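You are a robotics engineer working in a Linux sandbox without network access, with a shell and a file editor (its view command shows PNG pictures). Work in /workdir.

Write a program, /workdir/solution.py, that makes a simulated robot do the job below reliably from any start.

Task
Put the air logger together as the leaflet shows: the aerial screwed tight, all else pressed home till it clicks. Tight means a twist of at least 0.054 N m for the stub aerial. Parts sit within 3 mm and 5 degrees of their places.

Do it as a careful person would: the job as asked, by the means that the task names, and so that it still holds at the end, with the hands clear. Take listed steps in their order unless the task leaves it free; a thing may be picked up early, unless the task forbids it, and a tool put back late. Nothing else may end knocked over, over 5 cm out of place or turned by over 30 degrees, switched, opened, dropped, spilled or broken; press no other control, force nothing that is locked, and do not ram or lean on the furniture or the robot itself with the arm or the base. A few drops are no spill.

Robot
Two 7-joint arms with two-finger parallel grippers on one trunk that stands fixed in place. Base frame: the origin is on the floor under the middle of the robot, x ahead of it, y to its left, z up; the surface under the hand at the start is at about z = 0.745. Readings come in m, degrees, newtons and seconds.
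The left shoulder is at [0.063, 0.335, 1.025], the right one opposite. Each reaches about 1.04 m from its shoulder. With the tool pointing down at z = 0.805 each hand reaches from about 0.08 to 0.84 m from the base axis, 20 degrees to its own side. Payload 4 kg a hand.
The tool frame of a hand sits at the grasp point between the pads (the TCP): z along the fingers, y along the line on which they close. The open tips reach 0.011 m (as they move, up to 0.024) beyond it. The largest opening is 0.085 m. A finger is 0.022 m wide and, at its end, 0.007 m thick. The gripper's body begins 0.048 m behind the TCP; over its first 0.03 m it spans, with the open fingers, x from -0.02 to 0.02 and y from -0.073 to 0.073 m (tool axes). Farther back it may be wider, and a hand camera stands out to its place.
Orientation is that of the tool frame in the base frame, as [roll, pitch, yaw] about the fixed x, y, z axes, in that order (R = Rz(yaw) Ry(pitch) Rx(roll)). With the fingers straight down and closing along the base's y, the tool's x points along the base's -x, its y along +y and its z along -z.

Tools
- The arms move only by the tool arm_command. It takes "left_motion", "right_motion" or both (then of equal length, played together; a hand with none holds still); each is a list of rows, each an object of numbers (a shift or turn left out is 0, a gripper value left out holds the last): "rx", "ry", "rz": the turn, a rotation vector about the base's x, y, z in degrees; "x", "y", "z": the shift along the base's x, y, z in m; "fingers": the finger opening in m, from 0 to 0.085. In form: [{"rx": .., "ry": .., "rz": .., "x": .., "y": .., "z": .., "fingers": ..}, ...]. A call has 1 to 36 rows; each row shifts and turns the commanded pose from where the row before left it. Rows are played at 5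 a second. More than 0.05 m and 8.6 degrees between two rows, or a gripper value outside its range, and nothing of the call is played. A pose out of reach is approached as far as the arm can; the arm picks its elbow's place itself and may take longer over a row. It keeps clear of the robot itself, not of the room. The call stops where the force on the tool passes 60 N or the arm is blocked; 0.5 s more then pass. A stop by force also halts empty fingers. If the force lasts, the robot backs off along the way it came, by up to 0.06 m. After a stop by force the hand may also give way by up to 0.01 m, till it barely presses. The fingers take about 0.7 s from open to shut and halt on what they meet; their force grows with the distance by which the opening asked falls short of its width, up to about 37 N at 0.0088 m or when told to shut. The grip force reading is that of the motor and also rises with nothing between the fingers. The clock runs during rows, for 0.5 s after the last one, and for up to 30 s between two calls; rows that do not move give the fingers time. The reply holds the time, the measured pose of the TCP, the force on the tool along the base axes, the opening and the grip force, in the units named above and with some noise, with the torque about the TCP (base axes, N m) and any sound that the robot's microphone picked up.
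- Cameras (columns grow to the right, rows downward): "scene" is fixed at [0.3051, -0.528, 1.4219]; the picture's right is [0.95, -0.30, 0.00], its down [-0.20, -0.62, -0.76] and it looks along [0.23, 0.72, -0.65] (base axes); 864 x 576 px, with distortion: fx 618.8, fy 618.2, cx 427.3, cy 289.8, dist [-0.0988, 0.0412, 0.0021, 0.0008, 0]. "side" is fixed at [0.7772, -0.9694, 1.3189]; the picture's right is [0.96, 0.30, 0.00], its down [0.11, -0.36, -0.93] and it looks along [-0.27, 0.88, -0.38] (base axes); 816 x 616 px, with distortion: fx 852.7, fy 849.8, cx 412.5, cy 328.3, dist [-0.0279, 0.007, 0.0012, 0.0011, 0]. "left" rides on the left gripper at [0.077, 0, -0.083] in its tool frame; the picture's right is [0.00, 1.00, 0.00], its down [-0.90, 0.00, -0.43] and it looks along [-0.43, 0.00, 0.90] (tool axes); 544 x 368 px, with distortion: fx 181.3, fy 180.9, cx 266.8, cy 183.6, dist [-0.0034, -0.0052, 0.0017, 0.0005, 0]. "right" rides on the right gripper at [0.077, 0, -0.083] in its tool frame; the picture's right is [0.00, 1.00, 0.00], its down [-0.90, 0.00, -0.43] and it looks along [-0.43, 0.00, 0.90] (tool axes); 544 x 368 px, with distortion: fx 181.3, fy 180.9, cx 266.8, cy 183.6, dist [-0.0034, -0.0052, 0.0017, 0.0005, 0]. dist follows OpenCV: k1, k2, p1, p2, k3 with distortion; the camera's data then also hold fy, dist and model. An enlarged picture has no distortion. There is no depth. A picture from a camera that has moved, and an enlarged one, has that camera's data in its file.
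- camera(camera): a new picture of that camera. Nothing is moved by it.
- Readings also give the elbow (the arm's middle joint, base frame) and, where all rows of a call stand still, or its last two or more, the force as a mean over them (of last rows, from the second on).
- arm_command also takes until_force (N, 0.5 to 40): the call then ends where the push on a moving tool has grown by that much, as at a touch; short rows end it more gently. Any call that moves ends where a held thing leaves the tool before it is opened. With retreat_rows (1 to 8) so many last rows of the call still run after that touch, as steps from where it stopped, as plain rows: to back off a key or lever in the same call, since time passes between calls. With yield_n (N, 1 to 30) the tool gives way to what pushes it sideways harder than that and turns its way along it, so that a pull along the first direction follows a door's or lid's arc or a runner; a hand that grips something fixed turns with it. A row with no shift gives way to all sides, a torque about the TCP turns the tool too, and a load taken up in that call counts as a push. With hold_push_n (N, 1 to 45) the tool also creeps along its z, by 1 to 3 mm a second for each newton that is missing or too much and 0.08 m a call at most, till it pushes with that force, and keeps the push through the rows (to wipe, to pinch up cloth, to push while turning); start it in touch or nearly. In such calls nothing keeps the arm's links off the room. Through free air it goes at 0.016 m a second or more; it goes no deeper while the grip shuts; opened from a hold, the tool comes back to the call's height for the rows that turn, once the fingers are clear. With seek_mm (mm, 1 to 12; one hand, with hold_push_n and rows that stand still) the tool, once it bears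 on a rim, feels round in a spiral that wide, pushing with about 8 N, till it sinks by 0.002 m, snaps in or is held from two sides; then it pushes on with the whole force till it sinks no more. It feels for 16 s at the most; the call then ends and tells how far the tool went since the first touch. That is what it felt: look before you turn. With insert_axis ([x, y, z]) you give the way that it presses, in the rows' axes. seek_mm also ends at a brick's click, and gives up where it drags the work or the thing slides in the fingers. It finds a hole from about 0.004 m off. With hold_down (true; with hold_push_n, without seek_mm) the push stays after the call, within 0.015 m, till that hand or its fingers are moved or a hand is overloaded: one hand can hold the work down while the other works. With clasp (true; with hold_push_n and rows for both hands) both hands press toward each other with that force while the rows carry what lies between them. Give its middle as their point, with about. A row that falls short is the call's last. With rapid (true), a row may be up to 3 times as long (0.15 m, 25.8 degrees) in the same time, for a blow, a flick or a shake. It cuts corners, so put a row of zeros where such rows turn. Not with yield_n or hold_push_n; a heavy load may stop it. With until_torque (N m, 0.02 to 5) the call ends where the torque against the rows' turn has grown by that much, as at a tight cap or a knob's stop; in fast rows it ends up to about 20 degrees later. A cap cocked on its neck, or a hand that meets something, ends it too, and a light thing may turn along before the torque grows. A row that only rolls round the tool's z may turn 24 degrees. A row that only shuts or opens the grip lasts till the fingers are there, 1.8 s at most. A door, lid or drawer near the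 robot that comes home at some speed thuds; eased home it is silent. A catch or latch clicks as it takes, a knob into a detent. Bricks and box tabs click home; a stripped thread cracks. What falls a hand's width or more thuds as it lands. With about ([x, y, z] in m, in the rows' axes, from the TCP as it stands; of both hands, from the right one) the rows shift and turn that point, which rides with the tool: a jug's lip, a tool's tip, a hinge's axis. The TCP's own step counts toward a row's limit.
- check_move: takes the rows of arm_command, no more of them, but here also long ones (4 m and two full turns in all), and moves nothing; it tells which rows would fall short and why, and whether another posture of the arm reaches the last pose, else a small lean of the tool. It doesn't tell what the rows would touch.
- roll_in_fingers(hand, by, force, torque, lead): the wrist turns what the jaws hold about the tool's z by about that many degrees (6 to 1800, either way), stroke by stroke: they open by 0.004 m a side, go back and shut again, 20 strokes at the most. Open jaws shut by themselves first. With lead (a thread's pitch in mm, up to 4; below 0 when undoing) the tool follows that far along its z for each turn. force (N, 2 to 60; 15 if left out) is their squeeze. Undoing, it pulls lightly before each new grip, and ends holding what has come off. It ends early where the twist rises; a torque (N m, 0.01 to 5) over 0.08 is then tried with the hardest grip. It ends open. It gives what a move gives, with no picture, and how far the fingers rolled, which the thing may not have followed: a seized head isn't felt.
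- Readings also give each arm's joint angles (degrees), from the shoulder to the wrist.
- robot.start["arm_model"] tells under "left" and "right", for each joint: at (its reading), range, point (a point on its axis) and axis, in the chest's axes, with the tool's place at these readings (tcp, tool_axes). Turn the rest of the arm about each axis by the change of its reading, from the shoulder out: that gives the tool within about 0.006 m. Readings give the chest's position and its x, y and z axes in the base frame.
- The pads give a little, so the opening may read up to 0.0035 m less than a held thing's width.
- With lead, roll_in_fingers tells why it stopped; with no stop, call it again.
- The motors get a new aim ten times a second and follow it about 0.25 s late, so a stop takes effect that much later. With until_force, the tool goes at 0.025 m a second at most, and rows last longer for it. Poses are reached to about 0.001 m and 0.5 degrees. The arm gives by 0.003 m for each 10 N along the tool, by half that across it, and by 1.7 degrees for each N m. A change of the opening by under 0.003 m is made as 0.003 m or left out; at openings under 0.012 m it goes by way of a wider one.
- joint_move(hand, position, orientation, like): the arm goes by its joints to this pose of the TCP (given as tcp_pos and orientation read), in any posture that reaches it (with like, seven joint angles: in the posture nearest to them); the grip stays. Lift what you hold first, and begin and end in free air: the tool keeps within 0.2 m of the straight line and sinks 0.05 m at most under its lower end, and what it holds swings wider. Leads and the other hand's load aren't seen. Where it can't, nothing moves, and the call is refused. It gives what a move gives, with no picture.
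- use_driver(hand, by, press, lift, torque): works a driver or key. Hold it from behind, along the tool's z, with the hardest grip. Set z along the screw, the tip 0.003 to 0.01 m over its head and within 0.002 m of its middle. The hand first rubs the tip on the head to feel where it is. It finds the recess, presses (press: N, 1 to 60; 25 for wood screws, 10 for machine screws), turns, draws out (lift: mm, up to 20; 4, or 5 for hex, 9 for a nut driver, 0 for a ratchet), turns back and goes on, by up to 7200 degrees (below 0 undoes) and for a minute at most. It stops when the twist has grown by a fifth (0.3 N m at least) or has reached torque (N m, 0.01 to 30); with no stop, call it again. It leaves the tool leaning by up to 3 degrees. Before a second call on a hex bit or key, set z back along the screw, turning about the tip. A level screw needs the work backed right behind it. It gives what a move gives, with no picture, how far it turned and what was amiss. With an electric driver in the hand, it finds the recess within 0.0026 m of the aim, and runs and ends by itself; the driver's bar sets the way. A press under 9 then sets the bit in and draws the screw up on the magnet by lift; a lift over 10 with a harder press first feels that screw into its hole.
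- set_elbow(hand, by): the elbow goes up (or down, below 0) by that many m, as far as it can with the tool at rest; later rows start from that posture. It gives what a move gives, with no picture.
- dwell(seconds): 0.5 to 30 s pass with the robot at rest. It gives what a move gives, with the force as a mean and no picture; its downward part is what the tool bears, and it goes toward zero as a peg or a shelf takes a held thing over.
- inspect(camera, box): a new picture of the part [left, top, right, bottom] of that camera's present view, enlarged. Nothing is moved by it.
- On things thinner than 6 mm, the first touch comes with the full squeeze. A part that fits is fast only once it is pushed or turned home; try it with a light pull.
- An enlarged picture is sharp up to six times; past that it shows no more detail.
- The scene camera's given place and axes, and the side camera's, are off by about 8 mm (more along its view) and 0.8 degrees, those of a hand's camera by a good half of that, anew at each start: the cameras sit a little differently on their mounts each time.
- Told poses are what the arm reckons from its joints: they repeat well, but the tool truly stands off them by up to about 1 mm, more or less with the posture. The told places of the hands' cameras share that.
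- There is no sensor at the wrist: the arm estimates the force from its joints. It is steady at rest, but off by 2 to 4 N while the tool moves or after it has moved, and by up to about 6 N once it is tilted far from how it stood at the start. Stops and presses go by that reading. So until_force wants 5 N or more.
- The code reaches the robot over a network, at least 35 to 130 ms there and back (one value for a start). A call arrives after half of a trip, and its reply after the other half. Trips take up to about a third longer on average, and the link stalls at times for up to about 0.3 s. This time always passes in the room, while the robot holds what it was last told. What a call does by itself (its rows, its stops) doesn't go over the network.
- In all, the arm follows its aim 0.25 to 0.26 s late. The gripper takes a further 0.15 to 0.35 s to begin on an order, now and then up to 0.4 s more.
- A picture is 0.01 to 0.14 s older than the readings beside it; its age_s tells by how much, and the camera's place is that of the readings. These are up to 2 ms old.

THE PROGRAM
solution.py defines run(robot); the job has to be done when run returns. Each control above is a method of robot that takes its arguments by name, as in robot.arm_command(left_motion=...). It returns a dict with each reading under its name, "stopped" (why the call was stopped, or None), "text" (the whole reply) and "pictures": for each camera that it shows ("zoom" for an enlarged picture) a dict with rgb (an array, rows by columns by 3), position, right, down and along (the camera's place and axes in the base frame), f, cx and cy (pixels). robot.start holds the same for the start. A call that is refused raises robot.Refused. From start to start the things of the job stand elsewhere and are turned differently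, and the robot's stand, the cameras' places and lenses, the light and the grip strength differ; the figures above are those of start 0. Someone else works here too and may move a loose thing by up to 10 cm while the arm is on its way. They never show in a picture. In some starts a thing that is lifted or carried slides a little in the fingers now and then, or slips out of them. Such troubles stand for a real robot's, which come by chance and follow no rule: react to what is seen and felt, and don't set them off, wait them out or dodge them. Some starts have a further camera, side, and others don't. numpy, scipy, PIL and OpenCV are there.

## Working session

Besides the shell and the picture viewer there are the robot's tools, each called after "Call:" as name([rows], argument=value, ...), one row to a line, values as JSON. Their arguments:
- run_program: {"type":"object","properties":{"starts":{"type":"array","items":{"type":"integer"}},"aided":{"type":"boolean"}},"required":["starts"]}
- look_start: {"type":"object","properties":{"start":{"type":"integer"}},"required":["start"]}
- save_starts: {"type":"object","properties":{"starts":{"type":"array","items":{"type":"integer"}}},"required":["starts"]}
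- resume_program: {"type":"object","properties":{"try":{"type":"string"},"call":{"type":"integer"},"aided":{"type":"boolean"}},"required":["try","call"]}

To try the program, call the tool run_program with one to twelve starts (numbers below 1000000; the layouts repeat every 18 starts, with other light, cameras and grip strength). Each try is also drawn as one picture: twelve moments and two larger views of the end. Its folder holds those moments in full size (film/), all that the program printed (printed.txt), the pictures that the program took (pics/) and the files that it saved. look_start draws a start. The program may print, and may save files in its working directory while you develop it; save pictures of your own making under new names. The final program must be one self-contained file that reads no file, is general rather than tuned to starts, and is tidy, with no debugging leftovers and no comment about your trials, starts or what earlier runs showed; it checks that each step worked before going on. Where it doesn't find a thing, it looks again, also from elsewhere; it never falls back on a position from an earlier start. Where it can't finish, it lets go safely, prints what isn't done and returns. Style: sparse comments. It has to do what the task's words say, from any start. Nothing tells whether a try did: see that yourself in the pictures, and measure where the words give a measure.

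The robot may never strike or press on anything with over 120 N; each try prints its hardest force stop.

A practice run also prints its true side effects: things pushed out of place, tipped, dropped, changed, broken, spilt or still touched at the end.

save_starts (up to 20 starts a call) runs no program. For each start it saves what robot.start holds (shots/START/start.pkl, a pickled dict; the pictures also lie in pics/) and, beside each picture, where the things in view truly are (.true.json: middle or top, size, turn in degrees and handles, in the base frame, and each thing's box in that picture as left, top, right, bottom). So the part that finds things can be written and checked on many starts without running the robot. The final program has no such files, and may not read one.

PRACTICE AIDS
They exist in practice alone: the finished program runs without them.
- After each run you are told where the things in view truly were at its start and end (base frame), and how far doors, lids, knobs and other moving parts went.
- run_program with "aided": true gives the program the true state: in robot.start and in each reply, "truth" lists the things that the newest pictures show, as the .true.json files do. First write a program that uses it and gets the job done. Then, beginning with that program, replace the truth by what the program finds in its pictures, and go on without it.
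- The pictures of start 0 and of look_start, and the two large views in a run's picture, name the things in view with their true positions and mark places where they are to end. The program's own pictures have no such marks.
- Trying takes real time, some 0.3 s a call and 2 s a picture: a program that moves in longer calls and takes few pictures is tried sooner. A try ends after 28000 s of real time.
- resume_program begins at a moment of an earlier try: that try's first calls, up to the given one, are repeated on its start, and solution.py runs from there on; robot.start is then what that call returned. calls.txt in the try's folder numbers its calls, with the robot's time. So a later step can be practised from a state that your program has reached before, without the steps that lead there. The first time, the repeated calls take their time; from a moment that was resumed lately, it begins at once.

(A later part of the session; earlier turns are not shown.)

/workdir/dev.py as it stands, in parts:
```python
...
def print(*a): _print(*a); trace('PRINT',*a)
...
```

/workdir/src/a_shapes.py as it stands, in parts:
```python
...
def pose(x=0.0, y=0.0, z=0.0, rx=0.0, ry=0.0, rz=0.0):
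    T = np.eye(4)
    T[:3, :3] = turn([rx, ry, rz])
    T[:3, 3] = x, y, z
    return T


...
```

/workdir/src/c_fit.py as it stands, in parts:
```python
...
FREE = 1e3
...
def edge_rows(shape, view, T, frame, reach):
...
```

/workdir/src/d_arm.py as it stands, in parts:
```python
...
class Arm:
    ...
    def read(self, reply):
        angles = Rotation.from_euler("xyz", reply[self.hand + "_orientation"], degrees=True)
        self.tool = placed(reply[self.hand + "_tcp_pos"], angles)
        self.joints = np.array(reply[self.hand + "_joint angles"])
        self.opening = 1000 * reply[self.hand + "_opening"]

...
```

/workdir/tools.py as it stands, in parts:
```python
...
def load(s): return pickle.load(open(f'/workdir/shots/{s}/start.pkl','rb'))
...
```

```bash
cd /workdir; cat src/c_fit.py src/e_find.py
```

```text
# ---------------------------------------------------------------- fitting shapes to pictures

class View:
    """An enlarged picture, its camera's pose and the things that block it."""

    def __init__(self, picture, camera, blockers=()):
        self.rgb = cv2.GaussianBlur(picture["rgb"].astype(np.float32), (0, 0), 0.9)
        self.f, self.centre = picture["f"], np.array([picture["cx"], picture["cy"]])
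        self.size = np.array(self.rgb.shape[1::-1])
        self.camera, self.blockers = camera, list(blockers)
        grain = np.median(abs(self.rgb[:, 2:] - self.rgb[:, :-2])) / 2
        self.floor = 0.6 + 3.0 * grain

    def project(self, points):
        local = apply(inverse(self.camera), points)
        depth = np.maximum(local[..., 2:], 1e-3)
        return local[..., :2] / depth * self.f + self.centre, local

    def within(self, pixels, margin=0):
        return ((pixels >= margin) & (pixels <= self.size - 1 - margin)).all(axis=-1)

    def sample(self, image, pixels):
        pixels = np.clip(pixels, -1e4, 1e4).astype(np.float32)
        return cv2.remap(image, pixels[..., 0], pixels[..., 1], cv2.INTER_LINEAR,
                         borderMode=cv2.BORDER_REPLICATE)

    def scale(self, point):
        """Millimetres per pixel at a point."""
        return max(self.project(point)[1][2], 30.0) / self.f

    def blocked(self, points, margin=1.0):
        hidden = np.zeros(len(points), bool)
        for shape, T in self.blockers:
            back = inverse(T)
            hidden |= shape.hides(apply(back, points), apply(back, self.camera[:3, 3]), margin)
        return hidden

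    def outline(self, shape, T, spacing=5.0):
        """Visible edge points in the room, their inward picture normals, tints and pieces."""
        step = spacing * self.scale(apply(T, shape.middle))
        points, along, tints, piece = shape.outline(apply(inverse(T), self.camera[:3, 3]), step)
        points, along = apply(T, points), along @ T[:3, :3].T
        pixels = self.project(points)[0]
        tangent = self.project(points + 0.1 * along)[0] - pixels
        normals = tangent[:, ::-1] * [1, -1] / (np.linalg.norm(tangent, axis=1)[:, None] + 1e-9)
        keep = self.within(pixels, 3)
        keep[keep] = ~self.blocked(points[keep])
        return points[keep], normals[keep], tints[keep], piece[keep]

    def edges(self, pixels, normals, tints, reach):
        """Offsets and strengths of the edge peaks along each normal."""
        steps = np.arange(-reach - 2, reach + 3)
        colour = self.sample(self.rgb, pixels[:, None] + steps[:, None] * normals[:, None])
        change = (colour[:, 2:] - colour[:, :-2]) / 2
        signal = np.where(tints.any(axis=1)[:, None], np.einsum("nsc,nc->ns", change, tints),
                          np.linalg.norm(change, axis=2) / 1.7)
        before, here, after = signal[:, :-2], signal[:, 1:-1], signal[:, 2:]
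        peak = (here > before) & (here >= after) & (here > self.floor)
        shift = (after - before) / (2 * np.maximum(2 * here - before - after, 1e-6))
        return steps[2:-2] + np.where(peak, shift, 0.0), np.where(peak, here, 0.0)


@dataclass
class Fit:
    T: np.ndarray
    score: float
    spread: np.ndarray = None


FREE = 1e3
RESTING = (FREE, FREE, 0.4, 0.1, 0.1, FREE)


def refine(shape, views, T, sigma=RESTING, frame=None, reaches=(3.0, 1.5, 0.7, 0.4)):
    """Moves a shape onto its edges. `sigma` is how far it may go in `frame`, per axis."""
    if frame is None:
        frame = pose(*apply(T, shape.middle))
    rest, prior = inverse(frame) @ T, np.diag(1 / np.square(sigma))
    shift, score = np.zeros(6), 0.0
    for reach in reaches:
        moved = frame @ pose(*shift)
        seen = [edge_rows(shape, view, moved @ rest, moved, reach) for view in views]
        seen = [rows for rows in seen if rows is not None]
        if not seen:
            return Fit(T, 0.0)
        step = np.zeros(6)
        for narrowing in (1.0, 0.7, 0.5, 0.35, 0.25):
            normal, pull, hits = prior.copy(), -prior @ shift, []
            for slopes, offsets, strengths, span, floor in seen:
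                width = max(span * narrowing, 0.8)
                gaps = offsets - (slopes @ step)[:, None]
                best = np.argmax(np.sqrt(strengths) / (1 + (gaps / width) ** 2), axis=1)
                pick = np.arange(len(best)), best
                weight = strengths[pick] / (strengths[pick] + 3 * floor)
                weight /= (1 + (gaps[pick] / width) ** 2) ** 2
                weight *= 250 / max(len(best), 40)
                normal += slopes.T @ (slopes * weight[:, None])
                pull += slopes.T @ (weight * offsets[pick])
                hits.append(((abs(gaps) < 1.2) & (strengths > 1.5 * floor)).any(axis=1))
            step = np.linalg.solve(normal + 1e-3 * np.eye(6), pull)
        shift += step
        hits = np.concatenate(hits)
        score = hits.sum() / max(len(hits), 25)
    return Fit(frame @ pose(*shift) @ rest, float(score), np.linalg.inv(normal))


def edge_rows(shape, view, T, frame, reach):
    points, normals, tints, _ = view.outline(shape, T)
    if len(points) < 6:
        return None
    pixels, local = view.project(points)
    span = int(np.clip(reach / view.scale(points.mean(axis=0)), 2, 40))
    offsets, strengths = view.edges(pixels, normals, tints, span)
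    slope = np.c_[normals, -(normals * local[:, :2]).sum(axis=1) / local[:, 2]]
    slope = slope * view.f / local[:, 2:] @ view.camera[:3, :3].T @ frame[:3, :3]
    lever = np.radians(apply(inverse(frame), points))
    return np.c_[slope, np.cross(lever, slope)], offsets, strengths, span, view.floor


def search(shape, view, poses, radius, step, keep=4):
    """Slides each trial pose over the bench and returns the best matching ones."""
    cell = step / view.scale(apply(poses[0], shape.middle))
    shrink = min(1.0, 1.5 / cell)
    small = cv2.resize(view.rgb, None, fx=shrink, fy=shrink, interpolation=cv2.INTER_AREA)
    small = cv2.GaussianBlur(small, (0, 0), max(0.6 * cell * shrink, 0.5))
    dy, dx = np.gradient(small, axis=(0, 1))
    ticks = np.arange(-int(radius / step), int(radius / step) + 1) * step
    shifts = np.array([(x, y, 0.0) for x in ticks for y in ticks if math.hypot(x, y) <= radius])
    fields, found = {}, []
    for T in poses:
        length = 2 * np.pi * shape.radius / view.scale(apply(T, shape.middle))
        points, normals, tints, _ = view.outline(shape, T, max(3.0, length / 70))
        if len(points) < 12:
            continue
        pixels = view.project(points[:, None] + shifts)[0]
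        inside, pixels = view.within(pixels), (pixels + 0.5) * shrink - 0.5
        total = np.zeros(len(shifts))
        for tint in np.unique(tints, axis=0):
            if tuple(tint) not in fields:
                fields[tuple(tint)] = edge_field(dx, dy, tint, 1.5 + view.floor)
            rows = (tints == tint).all(axis=1)
            nx, ny = normals[rows].T
            want = np.c_[nx, ny] if tint.any() else np.c_[nx * nx - ny * ny, 2 * nx * ny]
            match = np.einsum("nsc,nc->ns", view.sample(fields[tuple(tint)], pixels[rows]), want)
            total += (np.maximum(match, 0) ** 2 * inside[rows]).sum(axis=0)
        best = int(np.argmax(total))
        found.append(Fit(pose(*shifts[best]) @ T, total[best] / len(points)))
    return sorted(found, key=lambda fit: -fit.score)[:keep]


def edge_field(dx, dy, tint, floor):
    """Edge directions, of unit length where the edge is strong; doubled angles if untinted."""
    if tint.any():
        field = np.dstack([dx @ tint, dy @ tint])
        return (field / np.hypot(np.linalg.norm(field, axis=2), floor)[..., None]).astype(np.float32)
    field = np.dstack([(dx * dx - dy * dy).mean(axis=2), (2 * dx * dy).mean(axis=2)])
    return (field / ((dx * dx + dy * dy).mean(axis=2) + floor ** 2)[..., None]).astype(np.float32)
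# ---------------------------------------------------------------- finding things on the bench

CELL = 2.0
GRID = level(np.mgrid[120:880:CELL, -340:600:CELL].reshape(2, -1).T, TABLE + 12).reshape(380, -1, 3)


class Chart:
    """A whole picture laid flat on the bench, its colours taken relative to the bench's."""

    def __init__(self, view):
        pixels, local = view.project(GRID)
        rgb = view.sample(view.rgb, pixels)
        coarse = GRID[::4, ::4]
        hidden = view.blocked(coarse.reshape(-1, 3), 3).reshape(coarse.shape[:2]).astype(np.uint8)
        hidden = cv2.resize(hidden, GRID.shape[1::-1], interpolation=cv2.INTER_NEAREST)
        self.seen = view.within(pixels) & (local[..., 2] > 0) & (hidden == 0)
        bench = cv2.medianBlur(rgb.astype(np.uint8), 75)
        red, green, blue = np.log((rgb + 10) / (bench + 10.0)).transpose(2, 0, 1)
        self.light = (red + green + blue) / 3
        a, b = (red - blue) / 2 ** 0.5, (2 * green - red - blue) / 6 ** 0.5
        self.hue, self.vivid = np.degrees(np.arctan2(b, a)), np.hypot(a, b)

    def coloured(self, hue, spread, full):
        return np.minimum(self.vivid / full, 1) * np.exp(-(wrap(self.hue - hue) / spread) ** 2)

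    def plain(self, full):
        return np.clip(self.light / full - 2 * self.vivid, 0, 1)

    def likeness(self, part):
        if part is GAS:
            blurred = cv2.GaussianBlur(self.light, (0, 0), 4)
            speckled = np.minimum(abs(self.light - blurred) / 0.15, 1)
            return 0.3 * speckled * (self.vivid < 0.3) + self.coloured(-14, 16, 0.2)
        if part in (COVER, AERIAL):
            return self.plain(0.3)
        if part is KNOB:
            return self.plain(-0.7)
        return self.coloured(*{BASE: (122, 25, 0.25), BATTERY: (22, 14, 0.9), DUST: (180, 14, 0.5),
                               DISPLAY: (-36, 18, 0.3), CAP: (151, 14, 0.45)}[part])


def stencil(length, width, yaw):
    """Mean inside a footprint, less the mean of a band round it."""
    half = int((length / 2 + 22) / CELL)
    x, y = (np.mgrid[-half:half + 1, -half:half + 1].T @ turn([0, 0, yaw])[:2, :2]).T * CELL
    outside = np.maximum(abs(x) - length / 2, abs(y) - width / 2)
    inner, band = outside < 0, (outside > 6) & (outside < 18)
    return (inner / inner.sum() - 1.5 * band / band.sum()).astype(np.float32)


def candidates(part, charts, taken, count):
    """Spots and turns where the part's colour shows in several charts, the best first."""
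    shape = HOLDER.shape if part is AERIAL else part.shape
    length, width = sorted((shape.high - shape.low)[:2], reverse=True)
    yaws = np.arange(0, 180, 10) if length > 2 * width else [0]
    maps = [(chart.likeness(part) * chart.seen).astype(np.float32) for chart in charts]
    seen = np.array([chart.seen for chart in charts])
    scores = []
    for yaw in yaws:
        kernel = stencil(length, width, yaw)
        logs = np.log(np.maximum([cv2.filter2D(m, -1, kernel) for m in maps], 0) + 0.02)
        scores.append(np.exp((logs * seen).sum(axis=0) / np.maximum(seen.sum(axis=0), 1)) - 0.02)
    best = np.max(scores, axis=0) * np.minimum(seen.sum(axis=0) / 2, 1) ** 3
    for other, T in taken:
        local = apply(inverse(T), GRID)
        best[((local > other.low - 6) & (local < other.high + 6))[..., :2].all(axis=2)] = 0
    found = []
    for _ in range(count):
        cell = np.unravel_index(np.argmax(best), best.shape)
        if best[cell] < 0.02:
            break
        found.append((GRID[cell][:2], yaws[np.argmax([score[cell] for score in scores])], best[cell]))
        best[np.linalg.norm(GRID - GRID[cell], axis=2) < max(width * 0.7, 20)] = 0
    return found


def match(shape, view, guess, yaws, radius, sigma):
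    """The best fit within a radius of a guess, turned by one of these angles."""
    middle = apply(guess, shape.middle)
    trials = [pose(*middle, rz=yaw) @ pose(*-middle) @ guess for yaw in yaws]
    fits = [refine(shape, [view], found.T, sigma) for found in search(shape, view, trials, radius, 1.5)]
    return max(fits, key=lambda fit: fit.score, default=Fit(guess, 0.0))


def turns(shape, period, within=180):
    """Trial turns, finer for larger things."""
    step = min(10.0, 200 / shape.radius)
    half = min(period / 2, within)
    return np.arange(-half, half + 0.1, step) if period else [0.0]
```

```bash
cd /workdir; cat src/d_arm.py; cat dev.py build.py dv.py
```

```text
# ---------------------------------------------------------------- one arm

class Trouble(Exception):
    """A step went wrong and may be tried again."""


class Slipped(Trouble):
    pass


def camera_pose(picture):
    axes = np.array([picture["right"], picture["down"], picture["along"]]).T
    return placed(picture["position"], Rotation.from_matrix(axes))


class Arm:
    LINK_RADIUS = 50.0
    LEAST_BEND = 25.0
    SWINGS = (20, 35, 5, 50, -10, 65)

    def __init__(self, robot, hand):
        self.robot, self.hand, self.side = robot, hand, 1 if hand == "left" else -1
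        start, model = robot.start, robot.start["arm_model"][hand]
        chest = placed(start["chest position"], Rotation.from_matrix(np.array(start["chest axes"]).T))
        self.zero, self.range = np.array(model["at"]), np.array(model["range"])
        self.points = apply(chest, 1000 * np.array(model["point"]))
        self.axes = np.array(model["axis"]) @ chest[:3, :3].T
        self.home = chest @ placed(model["tcp"], Rotation.from_matrix(np.array(model["tool_axes"]).T))
        self.shoulder, self.wrist = self.points[1], apply(inverse(self.home), self.points[5])
        self.stretch = norm(self.chain([0, 0, 0, self.LEAST_BEND, 0, 0, 0])[1][5] - self.shoulder)
        self.read(start)
        self.aim = self.tool
        self.lens = start["pictures"][hand]
        self.mount = inverse(self.tool) @ camera_pose(self.lens)
        self.correction, self.calibrated_on = np.eye(4), None
        self.load, self.heard = None, ""

    def read(self, reply):
        angles = Rotation.from_euler("xyz", reply[self.hand + "_orientation"], degrees=True)
        self.tool = placed(reply[self.hand + "_tcp_pos"], angles)
        self.joints = np.array(reply[self.hand + "_joint angles"])
        self.opening = 1000 * reply[self.hand + "_opening"]

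    def call(self, control, **arguments):
        """Returns why the call stopped early, if it did."""
        try:
            reply = getattr(self.robot, control)(**arguments)
        except self.robot.Refused as refusal:
            raise Trouble(f"the robot refused a move ({refusal})") from None
        self.read(reply)
        self.heard += " " + str(reply.get("heard") or "")
        if reply["stopped"]:
            self.aim = self.tool
            if "left the tool" in reply["stopped"]:
                self.load = None
                raise Slipped("it slipped out of the fingers")
        return reply["stopped"]

    def play(self, rows, **options):
        for first in range(0, len(rows), 36):
            stopped = self.call("arm_command", **{self.hand + "_motion": rows[first:first + 36]},
                                **options)
            if stopped:
                return stopped
        return None

    def move(self, goal, step=25.0, opening=None, rest=1, **options):
        """Goes straight to a pose; returns why it stopped early, if it did."""
        shift = goal[:3, 3] - self.aim[:3, 3]
        spin = twist(goal @ inverse(self.aim))[3:]
        count = max(1, math.ceil(norm(shift) / step), math.ceil(norm(spin) / 7))
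        row = dict(zip(("x", "y", "z", "rx", "ry", "rz"), (np.r_[shift / 1000, spin] / count).tolist()))
        if opening is not None:
            row["fingers"] = min(opening, 85) / 1000
        self.aim = goal
        return self.play([row] * count + [{}] * rest, **options)

    def go(self, goal, **options):
        if self.move(goal, **options):
            raise Trouble("the hand met something")

    def fingers(self, opening):
        self.play([{"fingers": min(opening, 85) / 1000}])

    # ---- postures

    def chain(self, joints):
        """The tool's pose and each joint's point and axis."""
        T, points, axes = np.eye(4), [], []
        for point, axis, angle in zip(self.points, self.axes, np.asarray(joints) - self.zero):
            points.append(apply(T, point))
            axes.append(T[:3, :3] @ axis)
            link = pose(0, 0, 0, *axis * angle)
            link[:3, 3] = point - link[:3, :3] @ point
            T = T @ link
        return T @ self.home, np.array(points), np.array(axes)

    def solve(self, goal, swing):
        """Joint angles for a pose, with the elbow swung out of its upright plane."""
        outward = heading(apply(goal, self.wrist) - self.shoulder)
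        joints = np.array([-outward, 35, swing, 90, 0, 55, wrap(outward - heading(goal[:, 0]))])
        for _ in range(40):
            T, points, axes = self.chain(joints)
            error = np.r_[goal[:3, 3] - T[:3, 3], 5 * twist(goal @ inverse(T))[3:]]
            if norm(error) < 0.2:
                return wrap(joints)
            slopes = np.c_[np.radians(np.cross(axes, T[:3, 3] - points)), 5 * axes].T
            slopes[:, 2] = 0
            step = np.linalg.solve(slopes.T @ slopes + 0.01 * np.eye(7), slopes.T @ error)
            joints = joints + step * min(1.0, 15 / abs(step).max())
        return None

    def postures(self, goal, now, play):
        """Postures for a pose that keep the shoulder's winding and leave the joints some play."""
        for swing in self.SWINGS:
            joints = self.solve(goal, self.side * swing)
            if joints is None:
                continue
            mirrored = wrap(joints * [1, -1, 1, 1, 1, 1, 1] + [180, 0, 180, 0, 0, 0, 0])
            for option in (joints, mirrored):
                spare = np.minimum(option - self.range[:, 0], self.range[:, 1] - option)
                change = option - now
                if spare[:6].min() > 6 and spare[6] > play and abs(change[0] + change[2]) < 150 \
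                        and max(abs(change[0]), abs(change[2])) < 150:
                    yield option

    def short_by(self, T):
        return norm(apply(T, self.wrist) - self.shoulder) - self.stretch

    def drawn_in(self, T):
        """The nearest pose at that height that is in reach."""
        outward = np.r_[T[:2, 3] - self.shoulder[:2], 0]
        while self.short_by(T) > 0:
            T = pose(*-3 * outward / norm(outward)) @ T
        return T

    def bulk(self, T):
        """Corner points of the hand and its load."""
        points = hand_shape(round(self.opening)).points
        if self.load:
            points = np.vstack([points, apply(self.load[1], self.load[0].points)])
        return apply(T, points)

    def overstep(self, start, end, room):
        """How far a move by joints leaves the free room."""
        worst, lowest = [], []
        for share in np.linspace(0, 1, 15):
            T, points, _ = self.chain(start + share * (end - start))
            links = abs(points[2:, 1]).max() + self.LINK_RADIUS - room.side
            worst.append(max(room.overstep(self.bulk(T)), links, 0.0))
            lowest.append(self.bulk(T)[:, 2].min())
        sinks = min(room.top, lowest[0], lowest[-1]) - min(lowest)
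        return max(max(worst) - worst[0], worst[-1], sinks)

    def travel(self, goal, room, play=12):
        """Goes by joints, by way of the room's middle if the direct way swings too wide."""
        goal, routes = self.drawn_in(goal), []
        leaving, arriving = (self.drawn_in(room.inward(T)) for T in (self.tool, goal))
        for stops in ([goal], [leaving, goal], [arriving, goal], [leaving, arriving, goal]):
            legs, now = [], self.joints
            for T in stops:
                best = None
                for joints in self.postures(T, now, play if T is goal else 3):
                    over = self.overstep(now, joints, room)
                    if best is None or over < best[0] - 2:
                        best = over, T, joints
                    if over < 1:
                        break
                if best is None:
                    break
                legs.append(best)
                now = best[2]
            else:
                routes.append((max(leg[0] for leg in legs) + 2 * len(legs), legs))
                if routes[-1][0] < 1 + 2 * len(legs):
                    break
        if not routes:
            raise Trouble("no posture reaches there")
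        for _, T, joints in min(routes, key=lambda route: route[0])[1]:
            angles = Rotation.from_matrix(T[:3, :3]).as_euler("xyz", degrees=True)
            if self.call("joint_move", hand=self.hand, position=(T[:3, 3] / 1000).tolist(),
                         orientation=angles.tolist(), like=joints.tolist()):
                raise Trouble("the arm met something")
            self.aim = T

    # ---- the hand's camera

    def look(self, points=None, others=()):
        """An enlarged picture that holds these points, or the whole view."""
        height, width = self.lens["rgb"].shape[:2]
        size = np.array([width, height])
        middle, share = size / 2, 1.0
        if points is not None:
            local = apply(inverse(self.tool @ self.mount @ self.correction), points)
            pixels = local[:, :2] / np.maximum(local[:, 2:], 10) * self.lens["f"]
            pixels = np.clip(pixels + [self.lens["cx"], self.lens["cy"]], 0, size)
            middle = (pixels.min(axis=0) + pixels.max(axis=0)) / 2
            share = np.clip((np.ptp(pixels, axis=0) / size).max(), 1 / 5.9, 1.0)
        half = size * share / 2
        middle = np.clip(middle, half, size - half)
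        box = np.r_[middle - half, middle + half].round().astype(int).tolist()
        picture = self.robot.inspect(camera=self.hand, box=box)["pictures"]["zoom"]
        hand = hand_shape(round(self.opening), palm=False), self.tool
        return View(picture, camera_pose(picture) @ self.correction, [hand, *others])


@dataclass
class Room:
    """The space that is taken to be free: over the things, and little farther out than they are."""
    side: float = 465.0
    far: float = 560.0
    top: float = TABLE + 95

    def overstep(self, points):
        ahead = points[:, 0] - 0.6 * (points[:, 2] - TABLE)
        return max(abs(points[:, 1]).max() - self.side, ahead.max() - self.far)

    def inward(self, T):
        x, y, z = T[:3, 3]
        limit = self.side - 150
        return pose(min(x, self.far - 40) - x, np.clip(y, -limit, limit) - y,
                    max(z, TABLE + 190) - z) @ T



# ================================================================ DEV
import pickle as _pk, time as _time, sys as _sys, traceback as _tb
np.set_printoptions(precision=2,suppress=True,linewidth=220)
class Dev:
    log=[]; truth={}; n=0; last={}; out=open('trace.txt','w'); notes=[]
_print=print
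def trace(*a): _print(*a,file=Dev.out,flush=True)
def print(*a): _print(*a); trace('PRINT',*a)
class Proxy:
    def __init__(s,r):
        s._r=r; s.start=r.start; s.Refused=r.Refused; s._note(r.start)
    def _note(s,r):
        for k,v in r.items():
            if k not in('pictures','text'): Dev.last[k]=v
        for x in r.get('truth') or []: Dev.truth[x['name']]=x
    def __getattr__(s,k):
        f=getattr(s._r,k)
        def g(**a):
            who=[x.name for x in _tb.extract_stack()[:-1] if x.name not in('g','call','play','move','go','run','_run','_run_code','<module>','<genexpr>','<listcomp>','wrapped','__call__')][-3:]
            try: r=f(**a)
            except s.Refused as e:
                print('REFUSED',k,e); raise
            s._note(r); Dev.n+=1
            if k=='inspect':
                p=dict(r['pictures']['zoom']); p['rgb']=cv2.imencode('.jpg',p['rgb'][...,::-1],[cv2.IMWRITE_JPEG_QUALITY,97,cv2.IMWRITE_JPEG_SAMPLING_FACTOR,cv2.IMWRITE_JPEG_SAMPLING_FACTOR_444])[1]
                Dev.log.append(dict(n=Dev.n,who=who,pic=p,hand=a['camera'],read={k:v for k,v in Dev.last.items() if k.startswith(a['camera'])},truth=dict(Dev.truth),fits=[]))
            else:
                h=a.get('hand') or [x for x in('left','right') if x+'_motion' in a][0] if k!='dwell' else 'left'
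                opt={k:v for k,v in a.items() if k not in('hand','position','orientation','like') and not k.endswith('_motion')}
                ex={k:v for k,v in r.items() if v and not k.startswith(('left_','right_','chest','stopped')) and k not in('pictures','text','truth','clock')}
                trace(f"  [{Dev.n}] {r['clock']:.0f}s {'/'.join(who[-2:])} {h[0]} {np.array(r[h+'_tcp_pos'])*1000} {r[h+'_orientation']} o={r[h+'_opening']*1000:.1f} F={r[h+'_force']}",opt or '',
                      ('q=%s'%np.round(r[h+'_joint angles']).astype(int)+(' LIKE %s'%np.round(a['like']) if abs(np.array(a['like'])-r[h+'_joint angles']).max()>8 else '')) if k=='joint_move' else '',('STOP '+r['stopped'][:110]) if r['stopped'] else '',ex or '')
            return r
        return g
_View=View
class View(_View):
    def __init__(s,*a,**k):
        _View.__init__(s,*a,**k); s.entry=Dev.log[-1] if Dev.log else None
        if s.entry is not None: s.entry['camera']=s.camera
_refine=refine
def refine(shape,views,T,*a,**k):
    f=_refine(shape,views,T,*a,**k)
    for v in views:
        if getattr(v,'entry',None) is None: continue
        P,n,t,_=v.outline(shape,f.T)
        if len(P):
            uv=v.project(P)[0]; o,st=v.edges(uv,n,t,3)
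            v.entry['fits'].append(dict(uv=uv.astype(np.float16),hit=((abs(o)<1.2)&(st>1.5*v.floor)).any(1),score=f.score,T=f.T,T0=T,size=tuple(shape.high-shape.low)))
    return f
_run=run
def run(robot):
    t=_time.time(); c=_time.process_time()
    try: _run(Proxy(robot))
    except BaseException: _tb.print_exc(file=_sys.stdout)
    print('real',round(_time.time()-t),'cpu',round(_time.process_time()-c),'pictures',len(Dev.log))
    _pk.dump(Dev.log,open('log.pkl','wb'))
import sys,glob
parts=sorted(glob.glob('/workdir/src/[a-z]_*.py'))
src=''.join(open(p).read().rstrip('\n')+'\n\n\n' for p in parts).rstrip('\n')+'\n'
for a in sys.argv[1:]:
    if a.endswith('.py'): src+='\n'+open(a).read()
if 'final' not in sys.argv: src+=open('/workdir/dev.py').read()
open('/workdir/solution.py','w').write(src); compile(src,'solution.py','exec'); print(len(src.splitlines()),'lines')
import sys,glob,pickle,os; sys.path.insert(0,'/workdir')
from tools import montage, load, truth
for f in sorted(glob.glob('/workdir/src/[a-z]_*.py')): exec(compile(open(f).read(),f,'exec'))
np.set_printoptions(precision=2,suppress=True,linewidth=220)
def getlog(d):
    L=pickle.load(open(d+'/log.pkl','rb'))
    for l in L:
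        if l['pic']['rgb'].ndim<3: l['pic']['rgb']=cv2.imdecode(l['pic']['rgb'],1)[...,::-1].copy()
    return L
def toolT(l):
    h=l['hand']; return placed(l['read'][h+'_tcp_pos'],Rotation.from_euler('xyz',l['read'][h+'_orientation'],degrees=True))
def viewof(l,others=()):
    return View(l['pic'],l['camera'],[(hand_shape(round(l['read'][l['hand']+'_opening']*1000),palm=False),toolT(l)),*others])
def bright(im): return (255*(im/225.).clip(0,1)**0.7).astype(np.uint8)
def shown(l,which=-1):
    im=bright(l['pic']['rgb']); last={}
    for f in l['fits']:
        if f['size'] not in last or which==-1 or f['score']>last[f['size']]['score']: last[f['size']]=f
    for f in last.values():
        for (u,v),h in zip(f['uv'].astype(float),f['hit']): cv2.circle(im,(int(round(u)),int(round(v))),1,(0,255,0) if h else (255,0,0),-1)
    t=f"{l['n']} {'/'.join(l['who'][-2:])} "+' '.join('%.2f'%f['score'] for f in last.values())
    cv2.putText(im,t,(3,16),0,0.55,(0,0,0),3); cv2.putText(im,t,(3,16),0,0.55,(255,255,0),1)
    return im
SURVEYS={int(d.split('start')[1]):d for d in glob.glob('/workdir/runs/009_*')+glob.glob('/workdir/runs/010_*')}
NAMES={'logger base':BASE,'battery pack':BATTERY,'dust sensor':DUST,'display module':DISPLAY,'gas sensor':GAS,'logger cover':COVER,'inlet cap':CAP,'menu knob':KNOB,'stub aerial':AERIAL}
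if __name__=='__main__':
    L=getlog(glob.glob('/workdir/runs/'+sys.argv[1]+'*')[0]); a=sys.argv[2:]
    want=[]
    for x in a:
        if '-' in x: p,q=x.split('-'); want+=range(int(p),int(q)+1)
        else: want.append(int(x))
    ims=[shown(l) for l in L if l['n'] in want]; n=len(ims)
    montage(ims,2 if n<=4 else 3 if n<=9 else 4 if n<=16 else 5,'/workdir/pics/m.png',1 if n<=4 else 0.85 if n<=9 else 0.7 if n<=16 else 0.56)
```

```bash
cd /workdir; cat exp/t8.py; cat exp/t9.py; cat tools.py; cat solution.py | sed -n '/^def run/,/DEV/p' | head -80; cat layouts.txt | head -60
```

```text
exec(open('/workdir/dv.py').read().split("if __name__")[0])
import time
rng=np.random.default_rng(0); R={n:[] for n in NAMES}; W={n:[] for n in NAMES}; bad=[]
def go(n,v,c,yaw):
    p=NAMES[n]; shape,per,z=(PERCHED,90,6) if p is AERIAL else (p.shape,p.period,0)
    if per==360: ys=turns(shape,360,12); ys=np.r_[ys,ys+180]; y0=yaw+rng.uniform(-7,7)+180*rng.integers(2)
    else: ys=turns(shape,per); y0=0
    return shape,match(shape,v,pose(*(c[:2]+rng.uniform(-12,12,2)),TABLE+z,rz=y0),ys,25,(FREE,FREE,5,.5,.5,FREE))
for s in range(18):
    T=truth(s)
    for l in getlog(SURVEYS[s]):
        n=l.get('tag')
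        if n not in NAMES: continue
        c=np.array(T[n]['centre'])*1000; v=viewof(l); t0=time.time(); shape,f=go(n,v,c,T[n]['yaw']); per=NAMES[n].period
        ye=abs((heading(f.T[:3,0])-T[n]['yaw']+per/2)%per-per/2) if per else 0
        R[n].append((f.score,norm(f.T[:2,3]-c[:2]),ye,time.time()-t0))
        if f.score<0.7 or ye>3: 
            P,nn,t,_=v.outline(shape,f.T); uv=v.project(P)[0]; o,st=v.edges(uv,nn,t,3)
            l['fits']=[dict(uv=uv,hit=((abs(o)<1.2)&(st>1.5*v.floor)).any(1),score=f.score,size=0)]; l['who']=[str(s),n]; bad.append((f.score,shown(l)))
        if s%3==0:
            for m in NAMES:
                if m!=n and NAMES[m].period!=360 and norm(np.array(T[m]['centre'])[:2]*1000-c[:2])>60: W[m].append((round(go(m,v,c,0)[1].score,2),n[:6]))
for n,v in R.items():
    v=np.array(v); print(n,len(v),'score',np.sort(v[:,0])[:5],np.median(v[:,0]).round(2),'maxd',v[:,1].max().round(1),'yaw',v[:,2].max().round(1),'t',v[:,3].mean().round(2),'wrong',sorted(W[n])[-3:])
bad.sort(key=lambda b:b[0]); montage([b[1] for b in bad[:12]],4,'pics/m.png',0.7)
exec(open('/workdir/dv.py').read().split("if __name__")[0])
ims=[]
for s,n in ((12,9),(2,16),(11,15),(15,17),(1,7)):
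    l=[l for l in getlog(SURVEYS[s]) if l['n']==n][0]; v=viewof(l); p=NAMES[l['tag']]; c=np.array(truth(s)[l['tag']]['centre'])*1000
    f=search(p.shape,v,[pose(*c[:2],TABLE)],25,1.5)[0]; print(s,'floor',v.floor,'search',f.score,f.T[:3,3]-c, v.scale(c))
    for sg in ((FREE,FREE,5,.5,.5,FREE),RESTING):
        for k in (1,2,3,4):
            g=refine(p.shape,[v],f.T,sg,reaches=(3,1.5,.7,.4)[:k]); print('   ',twist(g.T)-np.r_[c[:2],TABLE,0,0,0],round(g.score,2))
    u=v.project(c)[0].astype(int); ims.append(l['pic']['rgb'][u[1]-70:u[1]+70,u[0]-70:u[0]+70])
    if p is CAP: print((v.rgb[u[1],u[0]+20:u[0]+60]@np.array(TEAL)).round())
montage(ims,5,'pics/m.png',2.2)
import pickle, json, numpy as np, cv2
from PIL import Image
def montage(imgs, cols, out, scale=1.0):
    imgs=[np.array(Image.open(i).convert('RGB')) if isinstance(i,str) else i for i in imgs]
    imgs=[np.dstack([i]*3) if i.ndim==2 else i for i in imgs]
    imgs=[cv2.resize(i,None,fx=scale,fy=scale,interpolation=cv2.INTER_AREA if scale<1 else cv2.INTER_CUBIC) for i in imgs]
    h=max(i.shape[0] for i in imgs); w=max(i.shape[1] for i in imgs)
    rows=(len(imgs)+cols-1)//cols
    M=np.zeros((rows*h,cols*w,3),np.uint8)
    for k,i in enumerate(imgs):
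        M[(k//cols)*h:(k//cols)*h+i.shape[0],(k%cols)*w:(k%cols)*w+i.shape[1]]=i
    Image.fromarray(M).save(out)
def load(s): return pickle.load(open(f'/workdir/shots/{s}/start.pkl','rb'))
def truth(s):
    import glob
    T={}
    for f in glob.glob(f'/workdir/shots/{s}/pics/*.true.json'):
        for t in json.load(open(f))['things']: T[t['name']]=t
    return T
def project(p,X):
    R=np.array([p['right'],p['down'],p['along']]); q=(np.asarray(X)-p['position'])@R.T
    x,y=q[...,0]/q[...,2],q[...,1]/q[...,2]
    if 'dist' in p:
        k1,k2,p1,p2,k3=p['dist']; r2=x*x+y*y; s=1+k1*r2+k2*r2*r2+k3*r2**3
        x,y=x*s+2*p1*x*y+p2*(r2+2*x*x),y*s+p1*(r2+2*y*y)+2*p2*x*y
    return np.stack([p['cx']+p['f']*x,p['cy']+p.get('fy',p['f'])*y],-1),q[...,2]
def ortho(p,xr,yr,res,z=0.745):
    xs=np.arange(xr[1],xr[0],-res); ys=np.arange(yr[1],yr[0],-res)
    X=np.stack(list(np.meshgrid(xs,ys,indexing='ij'))+[np.full((len(xs),len(ys)),z)],-1)
    uv,d=project(p,X); uv[d<0.02]=-10
    return cv2.remap(p['rgb'],uv[...,0].astype(np.float32),uv[...,1].astype(np.float32),cv2.INTER_LINEAR)
def run(robot):
    L,R=Arm(robot,'left'),Arm(robot,'right'); room=Room()
    R.travel(pointing((240,-390,1060),0),room)
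    for x,y in ((380,250),(570,250),(570,0),(380,0)):
        L.travel(pointing((x,y,1040),0),room)
        L.look(); Dev.log[-1]['tag']='wide'
        if (x,y) in((380,250),(570,0)):
            for n,t in list(Dev.truth.items()):
                c=np.array(t['centre'])*1000
                if n in NAMES and abs(c[1]-y)<200 and -260<c[0]-x-77<130:
                    r=max(t['size'])*500+20
                    L.look(c+block((-r,r),(-r,r),[0])); Dev.log[-1]['tag']=n
NAMES=['logger base','battery pack','dust sensor','display module','gas sensor','logger cover','inlet cap','menu knob','stub aerial']

# ================================================================ DEV
def run(robot):
    t=_time.time(); c=_time.process_time()
    try: _run(Proxy(robot))
    except BaseException: _tb.print_exc(file=_sys.stdout)
    print('real',round(_time.time()-t),'cpu',round(_time.process_time()-c),'pictures',len(Dev.log))
    _pk.dump(Dev.log,open('log.pkl','wb'))
0 [0.5308, 0.3344, 1.007] [0.3756, -0.02, 1.0371] [179.9, 0.0, -179.9] [-180.0, 0.0, -180.0] [ 0.3051 -0.528   1.4219] [0.0001, -0.0, 1.0248] ['scene', 'right', 'left', 'side']
     logger base [0.548, 0.219, 0.768] [0.18, 0.058, 0.046] -149.0 0 [0.745, 0.791]
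     battery pack [0.348, 0.227, 0.753] [0.026, 0.042, 0.017] -1.0 0 [0.745, 0.762]
     dust sensor [0.485, 0.378, 0.753] [0.036, 0.036, 0.016] -11.0 0 [0.745, 0.761]
     display module [0.374, 0.337, 0.757] [0.032, 0.026, 0.023] -75.0 0 [0.745, 0.768]
     gas sensor [0.687, 0.233, 0.754] [0.017, 0.017, 0.018] -111.0 0 [0.745, 0.763]
     logger cover [0.473, 0.002, 0.759] [0.18, 0.058, 0.028] -68.0 0 [0.745, 0.773]
     inlet cap [0.524, -0.174, 0.753] [0.027, 0.027, 0.016] -155.0 0 [0.745, 0.761]
     menu knob [0.349, -0.064, 0.753] [0.02, 0.02, 0.016] -173.0 0 [0.745, 0.761]
     stub aerial [0.677, 0.012, 0.79] [0.014, 0.014, 0.078] 80.0 0 [0.751, 0.829]
     air logger leaflet [0.844, 0.129, 0.878] [0.42, 0.193, 0.265] -84.0 0 [0.745, 1.01]
     aerial holder [0.677, 0.012, 0.752] [0.05, 0.05, 0.014] -100.0 0 [0.745, 0.759]
1 [0.3958, 0.373, 1.0109] [0.373, -0.0489, 1.0836] [179.9, 0.1, 179.9] [180.0, 0.0, -180.0] [ 0.6829 -0.2879  1.5363] [0.0001, -0.0002, 1.0247] ['scene', 'right', 'left', 'side']
     logger base [0.43, 0.078, 0.768] [0.18, 0.058, 0.046] 90.0 0 [0.745, 0.791]
     battery pack [0.525, 0.015, 0.753] [0.026, 0.042, 0.017] 81.0 0 [0.745, 0.762]
     dust sensor [0.369, 0.373, 0.753] [0.036, 0.036, 0.016] -59.0 0 [0.745, 0.761]
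     display module [0.486, 0.284, 0.757] [0.032, 0.026, 0.023] -75.0 0 [0.745, 0.768]
     gas sensor [0.417, 0.283, 0.754] [0.017, 0.017, 0.018] -120.0 0 [0.745, 0.763]
     logger cover [0.292, 0.1, 0.759] [0.18, 0.058, 0.028] 6.0 0 [0.745, 0.773]
     inlet cap [0.3, -0.07, 0.753] [0.027, 0.027, 0.016] -20.0 0 [0.745, 0.761]
     menu knob [0.286, -0.019, 0.753] [0.02, 0.02, 0.016] 177.0 0 [0.745, 0.761]
     stub aerial [0.564, -0.05, 0.79] [0.014, 0.014, 0.078] 111.0 0 [0.751, 0.829]
     aerial holder [0.564, -0.05, 0.752] [0.05, 0.05, 0.014] -69.0 0 [0.745, 0.759]
2 [0.4388, 0.4203, 1.0923] [0.5364, -0.0842, 0.9917] [180.0, 0.2, -179.9] [180.0, 0.1, 180.0] [ 0.0783 -0.3489  1.3983] [0.0001, -0.0001, 1.0248] ['scene', 'right', 'left', 'side']
     logger base [0.614, 0.249, 0.768] [0.18, 0.058, 0.046] 84.0 0 [0.745, 0.791]
     battery pack [0.403, 0.361, 0.753] [0.026, 0.042, 0.017] -115.0 0 [0.745, 0.762]
     dust sensor [0.471, 0.423, 0.753] [0.036, 0.036, 0.016] 71.0 0 [0.745, 0.761]
     display module [0.546, 0.096, 0.757] [0.032, 0.026, 0.023] -138.0 0 [0.745, 0.768]
     gas sensor [0.46, 0.074, 0.754] [0.017, 0.017, 0.018] 53.0 0 [0.745, 0.763]
     logger cover [0.424, 0.232, 0.759] [0.18, 0.058, 0.028] -169.0 0 [0.745, 0.773]
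     inlet cap [0.508, -0.008, 0.753] [0.027, 0.027, 0.016] -168.0 0 [0.745, 0.761]
     menu knob [0.445, 0.126, 0.753] [0.02, 0.02, 0.016] -166.0 0 [0.745, 0.761]
     stub aerial [0.578, -0.01, 0.79] [0.014, 0.014, 0.078] 59.0 0 [0.751, 0.829]
     aerial holder [0.578, -0.01, 0.752] [0.05, 0.05, 0.014] -121.0 0 [0.745, 0.759]
     air logger leaflet [0.803, 0.13, 0.878] [0.42, 0.193, 0.265] -96.0 0 [0.745, 1.01]
     steel thumb nut [0.495, -0.458, 0.849] [0.019, 0.019, 0.012] -90.0 0 [0.843, 0.855]
     fan guard [0.495, -0.5, 0.839] [0.104, 0.044, 0.008] -90.0 0 [0.835, 0.843]
     dust filter [0.495, -0.5, 0.831] [0.11, 0.051, 0.008] -90.0 0 [0.827, 0.835]
3 [0.4466, 0.3093, 1.0369] [0.3754, -0.0223, 1.0218] [179.8, 0.1, -180.0] [179.9, 0.0, -179.9] [ 0.8173 -0.264   1.6077] [-0.0001, 0.0001, 1.0248] ['scene', 'right', 'left', 'side']
     logger base [0.499, 0.123, 0.768] [0.18, 0.058, 0.046] -33.0 0 [0.745, 0.791]
     battery pack [0.382, 0.335, 0.753] [0.026, 0.042, 0.017] -29.0 0 [0.745, 0.762]
     dust sensor [0.333, 0.111, 0.753] [0.036, 0.036, 0.016] -174.0 0 [0.745, 0.761]
     display module [0.336, 0.031, 0.757] [0.032, 0.026, 0.023] -113.0 0 [0.745, 0.768]
     gas sensor [0.374, 0.232, 0.754] [0.017, 0.017, 0.018] 40.0 0 [0.745, 0.763]
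     logger cover [0.349, -0.101, 0.759] [0.18, 0.058, 0.028] 81.0 0 [0.745, 0.773]
     inlet cap [0.53, 0.249, 0.753] [0.027, 0.027, 0.016] -75.0 0 [0.745, 0.761]
     menu knob [0.52, -0.152, 0.753] [0.02, 0.02, 0.016] 147.0 0 [0.745, 0.761]
     stub aerial [0.558, -0.076, 0.79] [0.014, 0.014, 0.078] 92.0 0 [0.751, 0.829]
     aerial holder [0.558, -0.076, 0.752] [0.05, 0.05, 0.014] -88.0 0 [0.745, 0.759]
     air logger leaflet [0.757, 0.23, 0.878] [0.42, 0.193, 0.265] -101.0 0 [0.745, 1.01]
4 [0.4249, 0.1752, 1.0757] [0.484, -0.2472, 1.0686] [180.0, -0.1, 180.0] [-180.0, 0.1, 180.0] [ 0.0707 -0.3934  1.4958] [-0.0002, -0.0001, 1.0248] ['scene', 'right', 'left', 'side']
     logger base [0.613, -0.099, 0.768] [0.18, 0.058, 0.046] -86.0 0 [0.745, 0.791]
     battery pack [0.394, 0.379, 0.753] [0.026, 0.042, 0.017] 48.0 0 [0.745, 0.762]
     dust sensor [0.379, 0.168, 0.753] [0.036, 0.036, 0.016] -98.0 0 [0.745, 0.761]
     display module [0.451, 0.031, 0.757] [0.032, 0.026, 0.023] -163.0 0 [0.745, 0.768]
     gas sensor [0.5, 0.106, 0.754] [0.017, 0.017, 0.018] -26.0 0 [0.745, 0.763]
     logger cover [0.532, 0.223, 0.759] [0.18, 0.058, 0.028] -173.0 0 [0.745, 0.773]
     inlet cap [0.544, 0.019, 0.753] [0.027, 0.027, 0.016] -171.0 0 [0.745, 0.761]
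     menu knob [0.346, 0.092, 0.753] [0.02, 0.02, 0.016] -109.0 0 [0.745, 0.761]
     stub aerial [0.495, -0.093, 0.79] [0.014, 0.014, 0.078] 78.0 0 [0.751, 0.829]
```

View /workdir/start0/pics/000_scene.png

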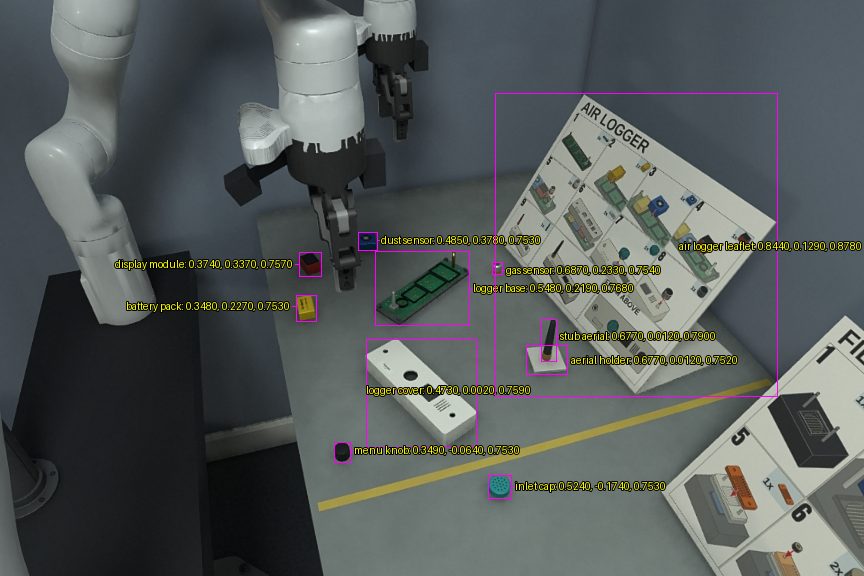

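```bash
cd /workdir; python - <<'E'
import re
p='src/c_fit.py'; s=open(p).read()
s=s.replace("""        moved = frame @ pose(*shift)
        seen = [edge_rows(shape, view, moved @ rest, moved, reach) for view in views]
""","""        moved, pivot = frame @ pose(*shift) @ rest, frame @ pose(*shift[:3])
        seen = [edge_rows(shape, view, moved, pivot, reach) for view in views]
""")
s=s.replace("RESTING = (FREE, FREE, 0.4, 0.1, 0.1, FREE)","RESTING = (FREE, FREE, 0.4, 0.2, 0.2, 5.0)")
open(p,'w').write(s)
p='exp/t8.py'; s=open(p).read()
s=s.replace("(FREE,FREE,5,.5,.5,FREE)","(FREE,FREE,2,.3,.3,5)")
open(p,'w').write(s)
E
python exp/t8.py; python -c "
import tools,numpy as np
m=tools.load(0)['arm_model']['left']; print(m['range'])"; grep -n -i -A3 "hold_push\|snap" runs/006_start0/printed.txt | cut -c1-420 | head -40
```

```text
logger base 26 score [0.69 0.71 0.72 0.74 0.75] 0.85 maxd 7.6 yaw 0.6 t 1.47 wrong []
battery pack 18 score [0.77 0.84 0.99 0.99 1.  ] 1.0 maxd 7.1 yaw 0.8 t 0.25 wrong [(0.44, 'displa'), (0.62, 'displa'), (0.65, 'displa')]
dust sensor 20 score [0.82 0.82 0.83 0.83 0.85] 0.98 maxd 6.7 yaw 0.9 t 0.21 wrong [(0.38, 'logger'), (0.41, 'logger'), (0.46, 'logger')]
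display module 15 score [0.78 0.79 0.84 0.84 0.87] 0.91 maxd 5.5 yaw 0.5 t 0.38 wrong [(0.59, 'logger'), (0.61, 'logger'), (0.65, 'logger')]
gas sensor 21 score [0.77 0.78 0.78 0.78 0.79] 0.85 maxd 7.2 yaw 0.0 t 0.05 wrong [(0.37, 'logger'), (0.38, 'logger'), (0.39, 'inlet ')]
logger cover 15 score [0.74 0.79 0.88 0.9  0.93] 0.96 maxd 7.2 yaw 0.8 t 0.49 wrong []
inlet cap 19 score [0.65 0.78 0.84 0.87 0.88] 0.91 maxd 7.5 yaw 0.0 t 0.03 wrong [(0.31, 'logger'), (0.32, 'logger'), (0.34, 'logger')]
menu knob 15 score [0.36 0.85 0.97 0.97 0.98] 1.0 maxd 7.9 yaw 0.0 t 0.02 wrong [(0.45, 'inlet '), (0.49, 'dust s'), (0.5, 'dust s')]
stub aerial 18 score [0.76 0.76 0.79 0.8  0.81] 0.9 maxd 9.6 yaw 0.0 t 0.33 wrong [(0.44, 'batter'), (0.48, 'logger'), (0.49, 'logger')]
[[-175.0, 175.0], [-126.0, 126.0], [-175.0, 175.0], [2.0, 145.0], [-175.0, 175.0], [-117.0, 117.0], [-175.0, 175.0]]
11:seek [0.5921, 0.2467, 0.7809] [-179.7, -0.1, 31.0] F [-2.1, 0.5, 0.1] T [0.03, -0.22, -0.02] open 0.042 37.1 {'stopped': 'stopped in row 5 (left hand): it sank and bears again, or is held from two sides; the commanded pose is now the measured one', 'clock': 33.9, 'the left tool went since the first touch': [-0.0036, -0.0018, -0.0041], 'heard': 'snap', 'stopped in row 5 (left hand)': 'it sank and bears again, or is
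12-height over seat -0.00030394463667814814
13-open [0.5932, 0.2461, 0.7808] [-179.7, -0.1, 31.0] F [-1.3, -0.6, -1.2] T [0.08, -0.24, -0.03] open 0.054 0.2 {'stopped': None, 'clock': 35.1}
14-{'name': 'battery pack', 'centre': [0.593, 0.246, 0.761], 'size': [0.026, 0.042, 0.017], 'yaw': 31.0, 'tilt': 0, 'foot_top_z': [0.753, 0.77]} {'name': 'logger base', 'centre': [0.546, 0.218, 0.768], 'size': [0.18, 0.058, 0.046], 'yaw': -149.0, 'tilt': 0, 'foot_top_z': [0.745, 0.791]}
--
23:seek [0.56, 0.2274, 0.7819] [180.0, 0.0, 30.8] F [-1.5, 0.5, -1.5] T [0.0, -0.17, -0.23] open 0.0359 36.5 {'stopped': 'stopped in row 5 (left hand): it sank and bears again, or is held from two sides; the commanded pose is now the measured one', 'clock': 55.5, 'the left tool went since the first touch': [-0.0034, -0.0012, -0.004], 'heard': 'snap', 'stopped in row 5 (left hand)': 'it sank and bears again, or is hel
24-height over seat -0.00017840830449821626
25-open [0.5603, 0.2278, 0.7822] [179.9, 0.0, 30.7] F [-0.6, 0.7, -1.2] T [-0.04, -0.06, -0.27] open 0.0481 0.1 {'stopped': None, 'clock': 56.8}
26-{'name': 'dust sensor', 'centre': [0.561, 0.227, 0.761], 'size': [0.036, 0.036, 0.016], 'yaw': 31.0, 'tilt': 0, 'foot_top_z': [0.753, 0.769]} {'name': 'logger base', 'centre': [0.545, 0.218, 0.768], 'size': [0.18, 0.058, 0.046], 'yaw': -149.0, 'tilt': 0, 'foot_top_z': [0.745, 0.791]}
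--
35:seek [0.5255, 0.2072, 0.7842] [179.9, 0.2, 30.6] F [-0.7, -0.1, 1.1] T [0.06, -0.16, -0.21] open 0.026 36.6 {'stopped': 'stopped in row 5 (left hand): it sank and bears again, or is held from two sides; the commanded pose is now the measured one', 'clock': 79.9, 'the left tool went since the first touch': [-0.0037, -0.0009, -0.0038], 'heard': 'snap', 'stopped in row 5 (left hand)': 'it sank and bears again, or is 
36-height over seat -3.688581314875011e-05
37-open [0.5266, 0.2069, 0.7841] [180.0, 0.2, 30.6] F [-0.9, -0.1, 0.3] T [0.06, -0.28, -0.12] open 0.0376 0.1 {'stopped': None, 'clock': 81.1}
38-{'name': 'display module', 'centre': [0.525, 0.206, 0.764], 'size': [0.032, 0.026, 0.023], 'yaw': 31.0, 'tilt': 0, 'foot_top_z': [0.753, 0.776]} {'name': 'logger base', 'centre': [0.544, 0.217, 0.768], 'size': [0.18, 0.058, 0.046], 'yaw': -150.0, 'tilt': 0, 'foot_top_z': [0.745, 0.791]}
--
47:seek [0.5007, 0.1942, 0.7818] [179.7, 0.2, 30.9] F [-1.6, 1.2, 0.9] T [0.09, -0.18, -0.09] open 0.016 36.3 {'stopped': 'stopped in row 5 (left hand): it sank and bears again, or is held from two sides; the commanded pose is now the measured one', 'clock': 104.7, 'the left tool went since the first touch': [-0.0018, 0.0021, -0.0061], 'heard': 'pop, snap', 'stopped in row 5 (left hand)': 'it sank and bears again, or
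48-height over seat -0.002159999999999933
49-open [0.5016, 0.1939, 0.7816] [179.6, 0.1, 30.8] F [-1.7, 0.6, -0.4] T [-0.01, -0.3, -0.08] open 0.0288 0.2 {'stopped': None, 'clock': 105.9}
50-{'name': 'gas sensor', 'centre': [0.501, 0.193, 0.762], 'size': [0.017, 0.017, 0.018], 'yaw': -75.0, 'tilt': 0, 'foot_top_z': [0.753, 0.771]} {'name': 'logger base', 'centre': [0.547, 0.219, 0.768], 'size': [0.18, 0.058, 0.046], 'yaw': -150.0, 'tilt': 0, 'foot_top_z': [0.745, 0.791]}
--
84:seek [0.4854, 0.1821, 0.8051] [179.8, 0.1, 30.5] F [-1.1, -0.1, 0.0] T [0.11, -0.29, -0.02] open 0.0195 37.2 {'stopped': 'stopped in row 5 (left hand): it sank and bears again, or is held from two sides; the commanded pose is now the measured one', 'clock': 203.9, 'the left tool went since the first touch': [0.0011, -0.0007, -0.0109], 'heard': 'snap', 'stopped in row 5 (left hand)': 'it sank and bears again, or is
85-height over seat -0.001652595155709341
86-open [0.4854, 0.1822, 0.8055] [179.7, 0.1, 30.5] F [-1.6, 0.0, 0.4] T [-0.07, -0.31, -0.07] open 0.0315 0.0 {'stopped': None, 'clock': 205.1}
87-{'name': 'menu knob', 'centre': [0.486, 0.182, 0.788], 'size': [0.02, 0.02, 0.016], 'yaw': -139.0, 'tilt': 0, 'foot_top_z': [0.78, 0.796]} {'name': 'logger base', 'centre': [0.547, 0.218, 0.768], 'size': [0.18, 0.058, 0.046], 'yaw': -149.0, 'tilt': 0, 'foot_top_z': [0.745, 0.791]}
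```

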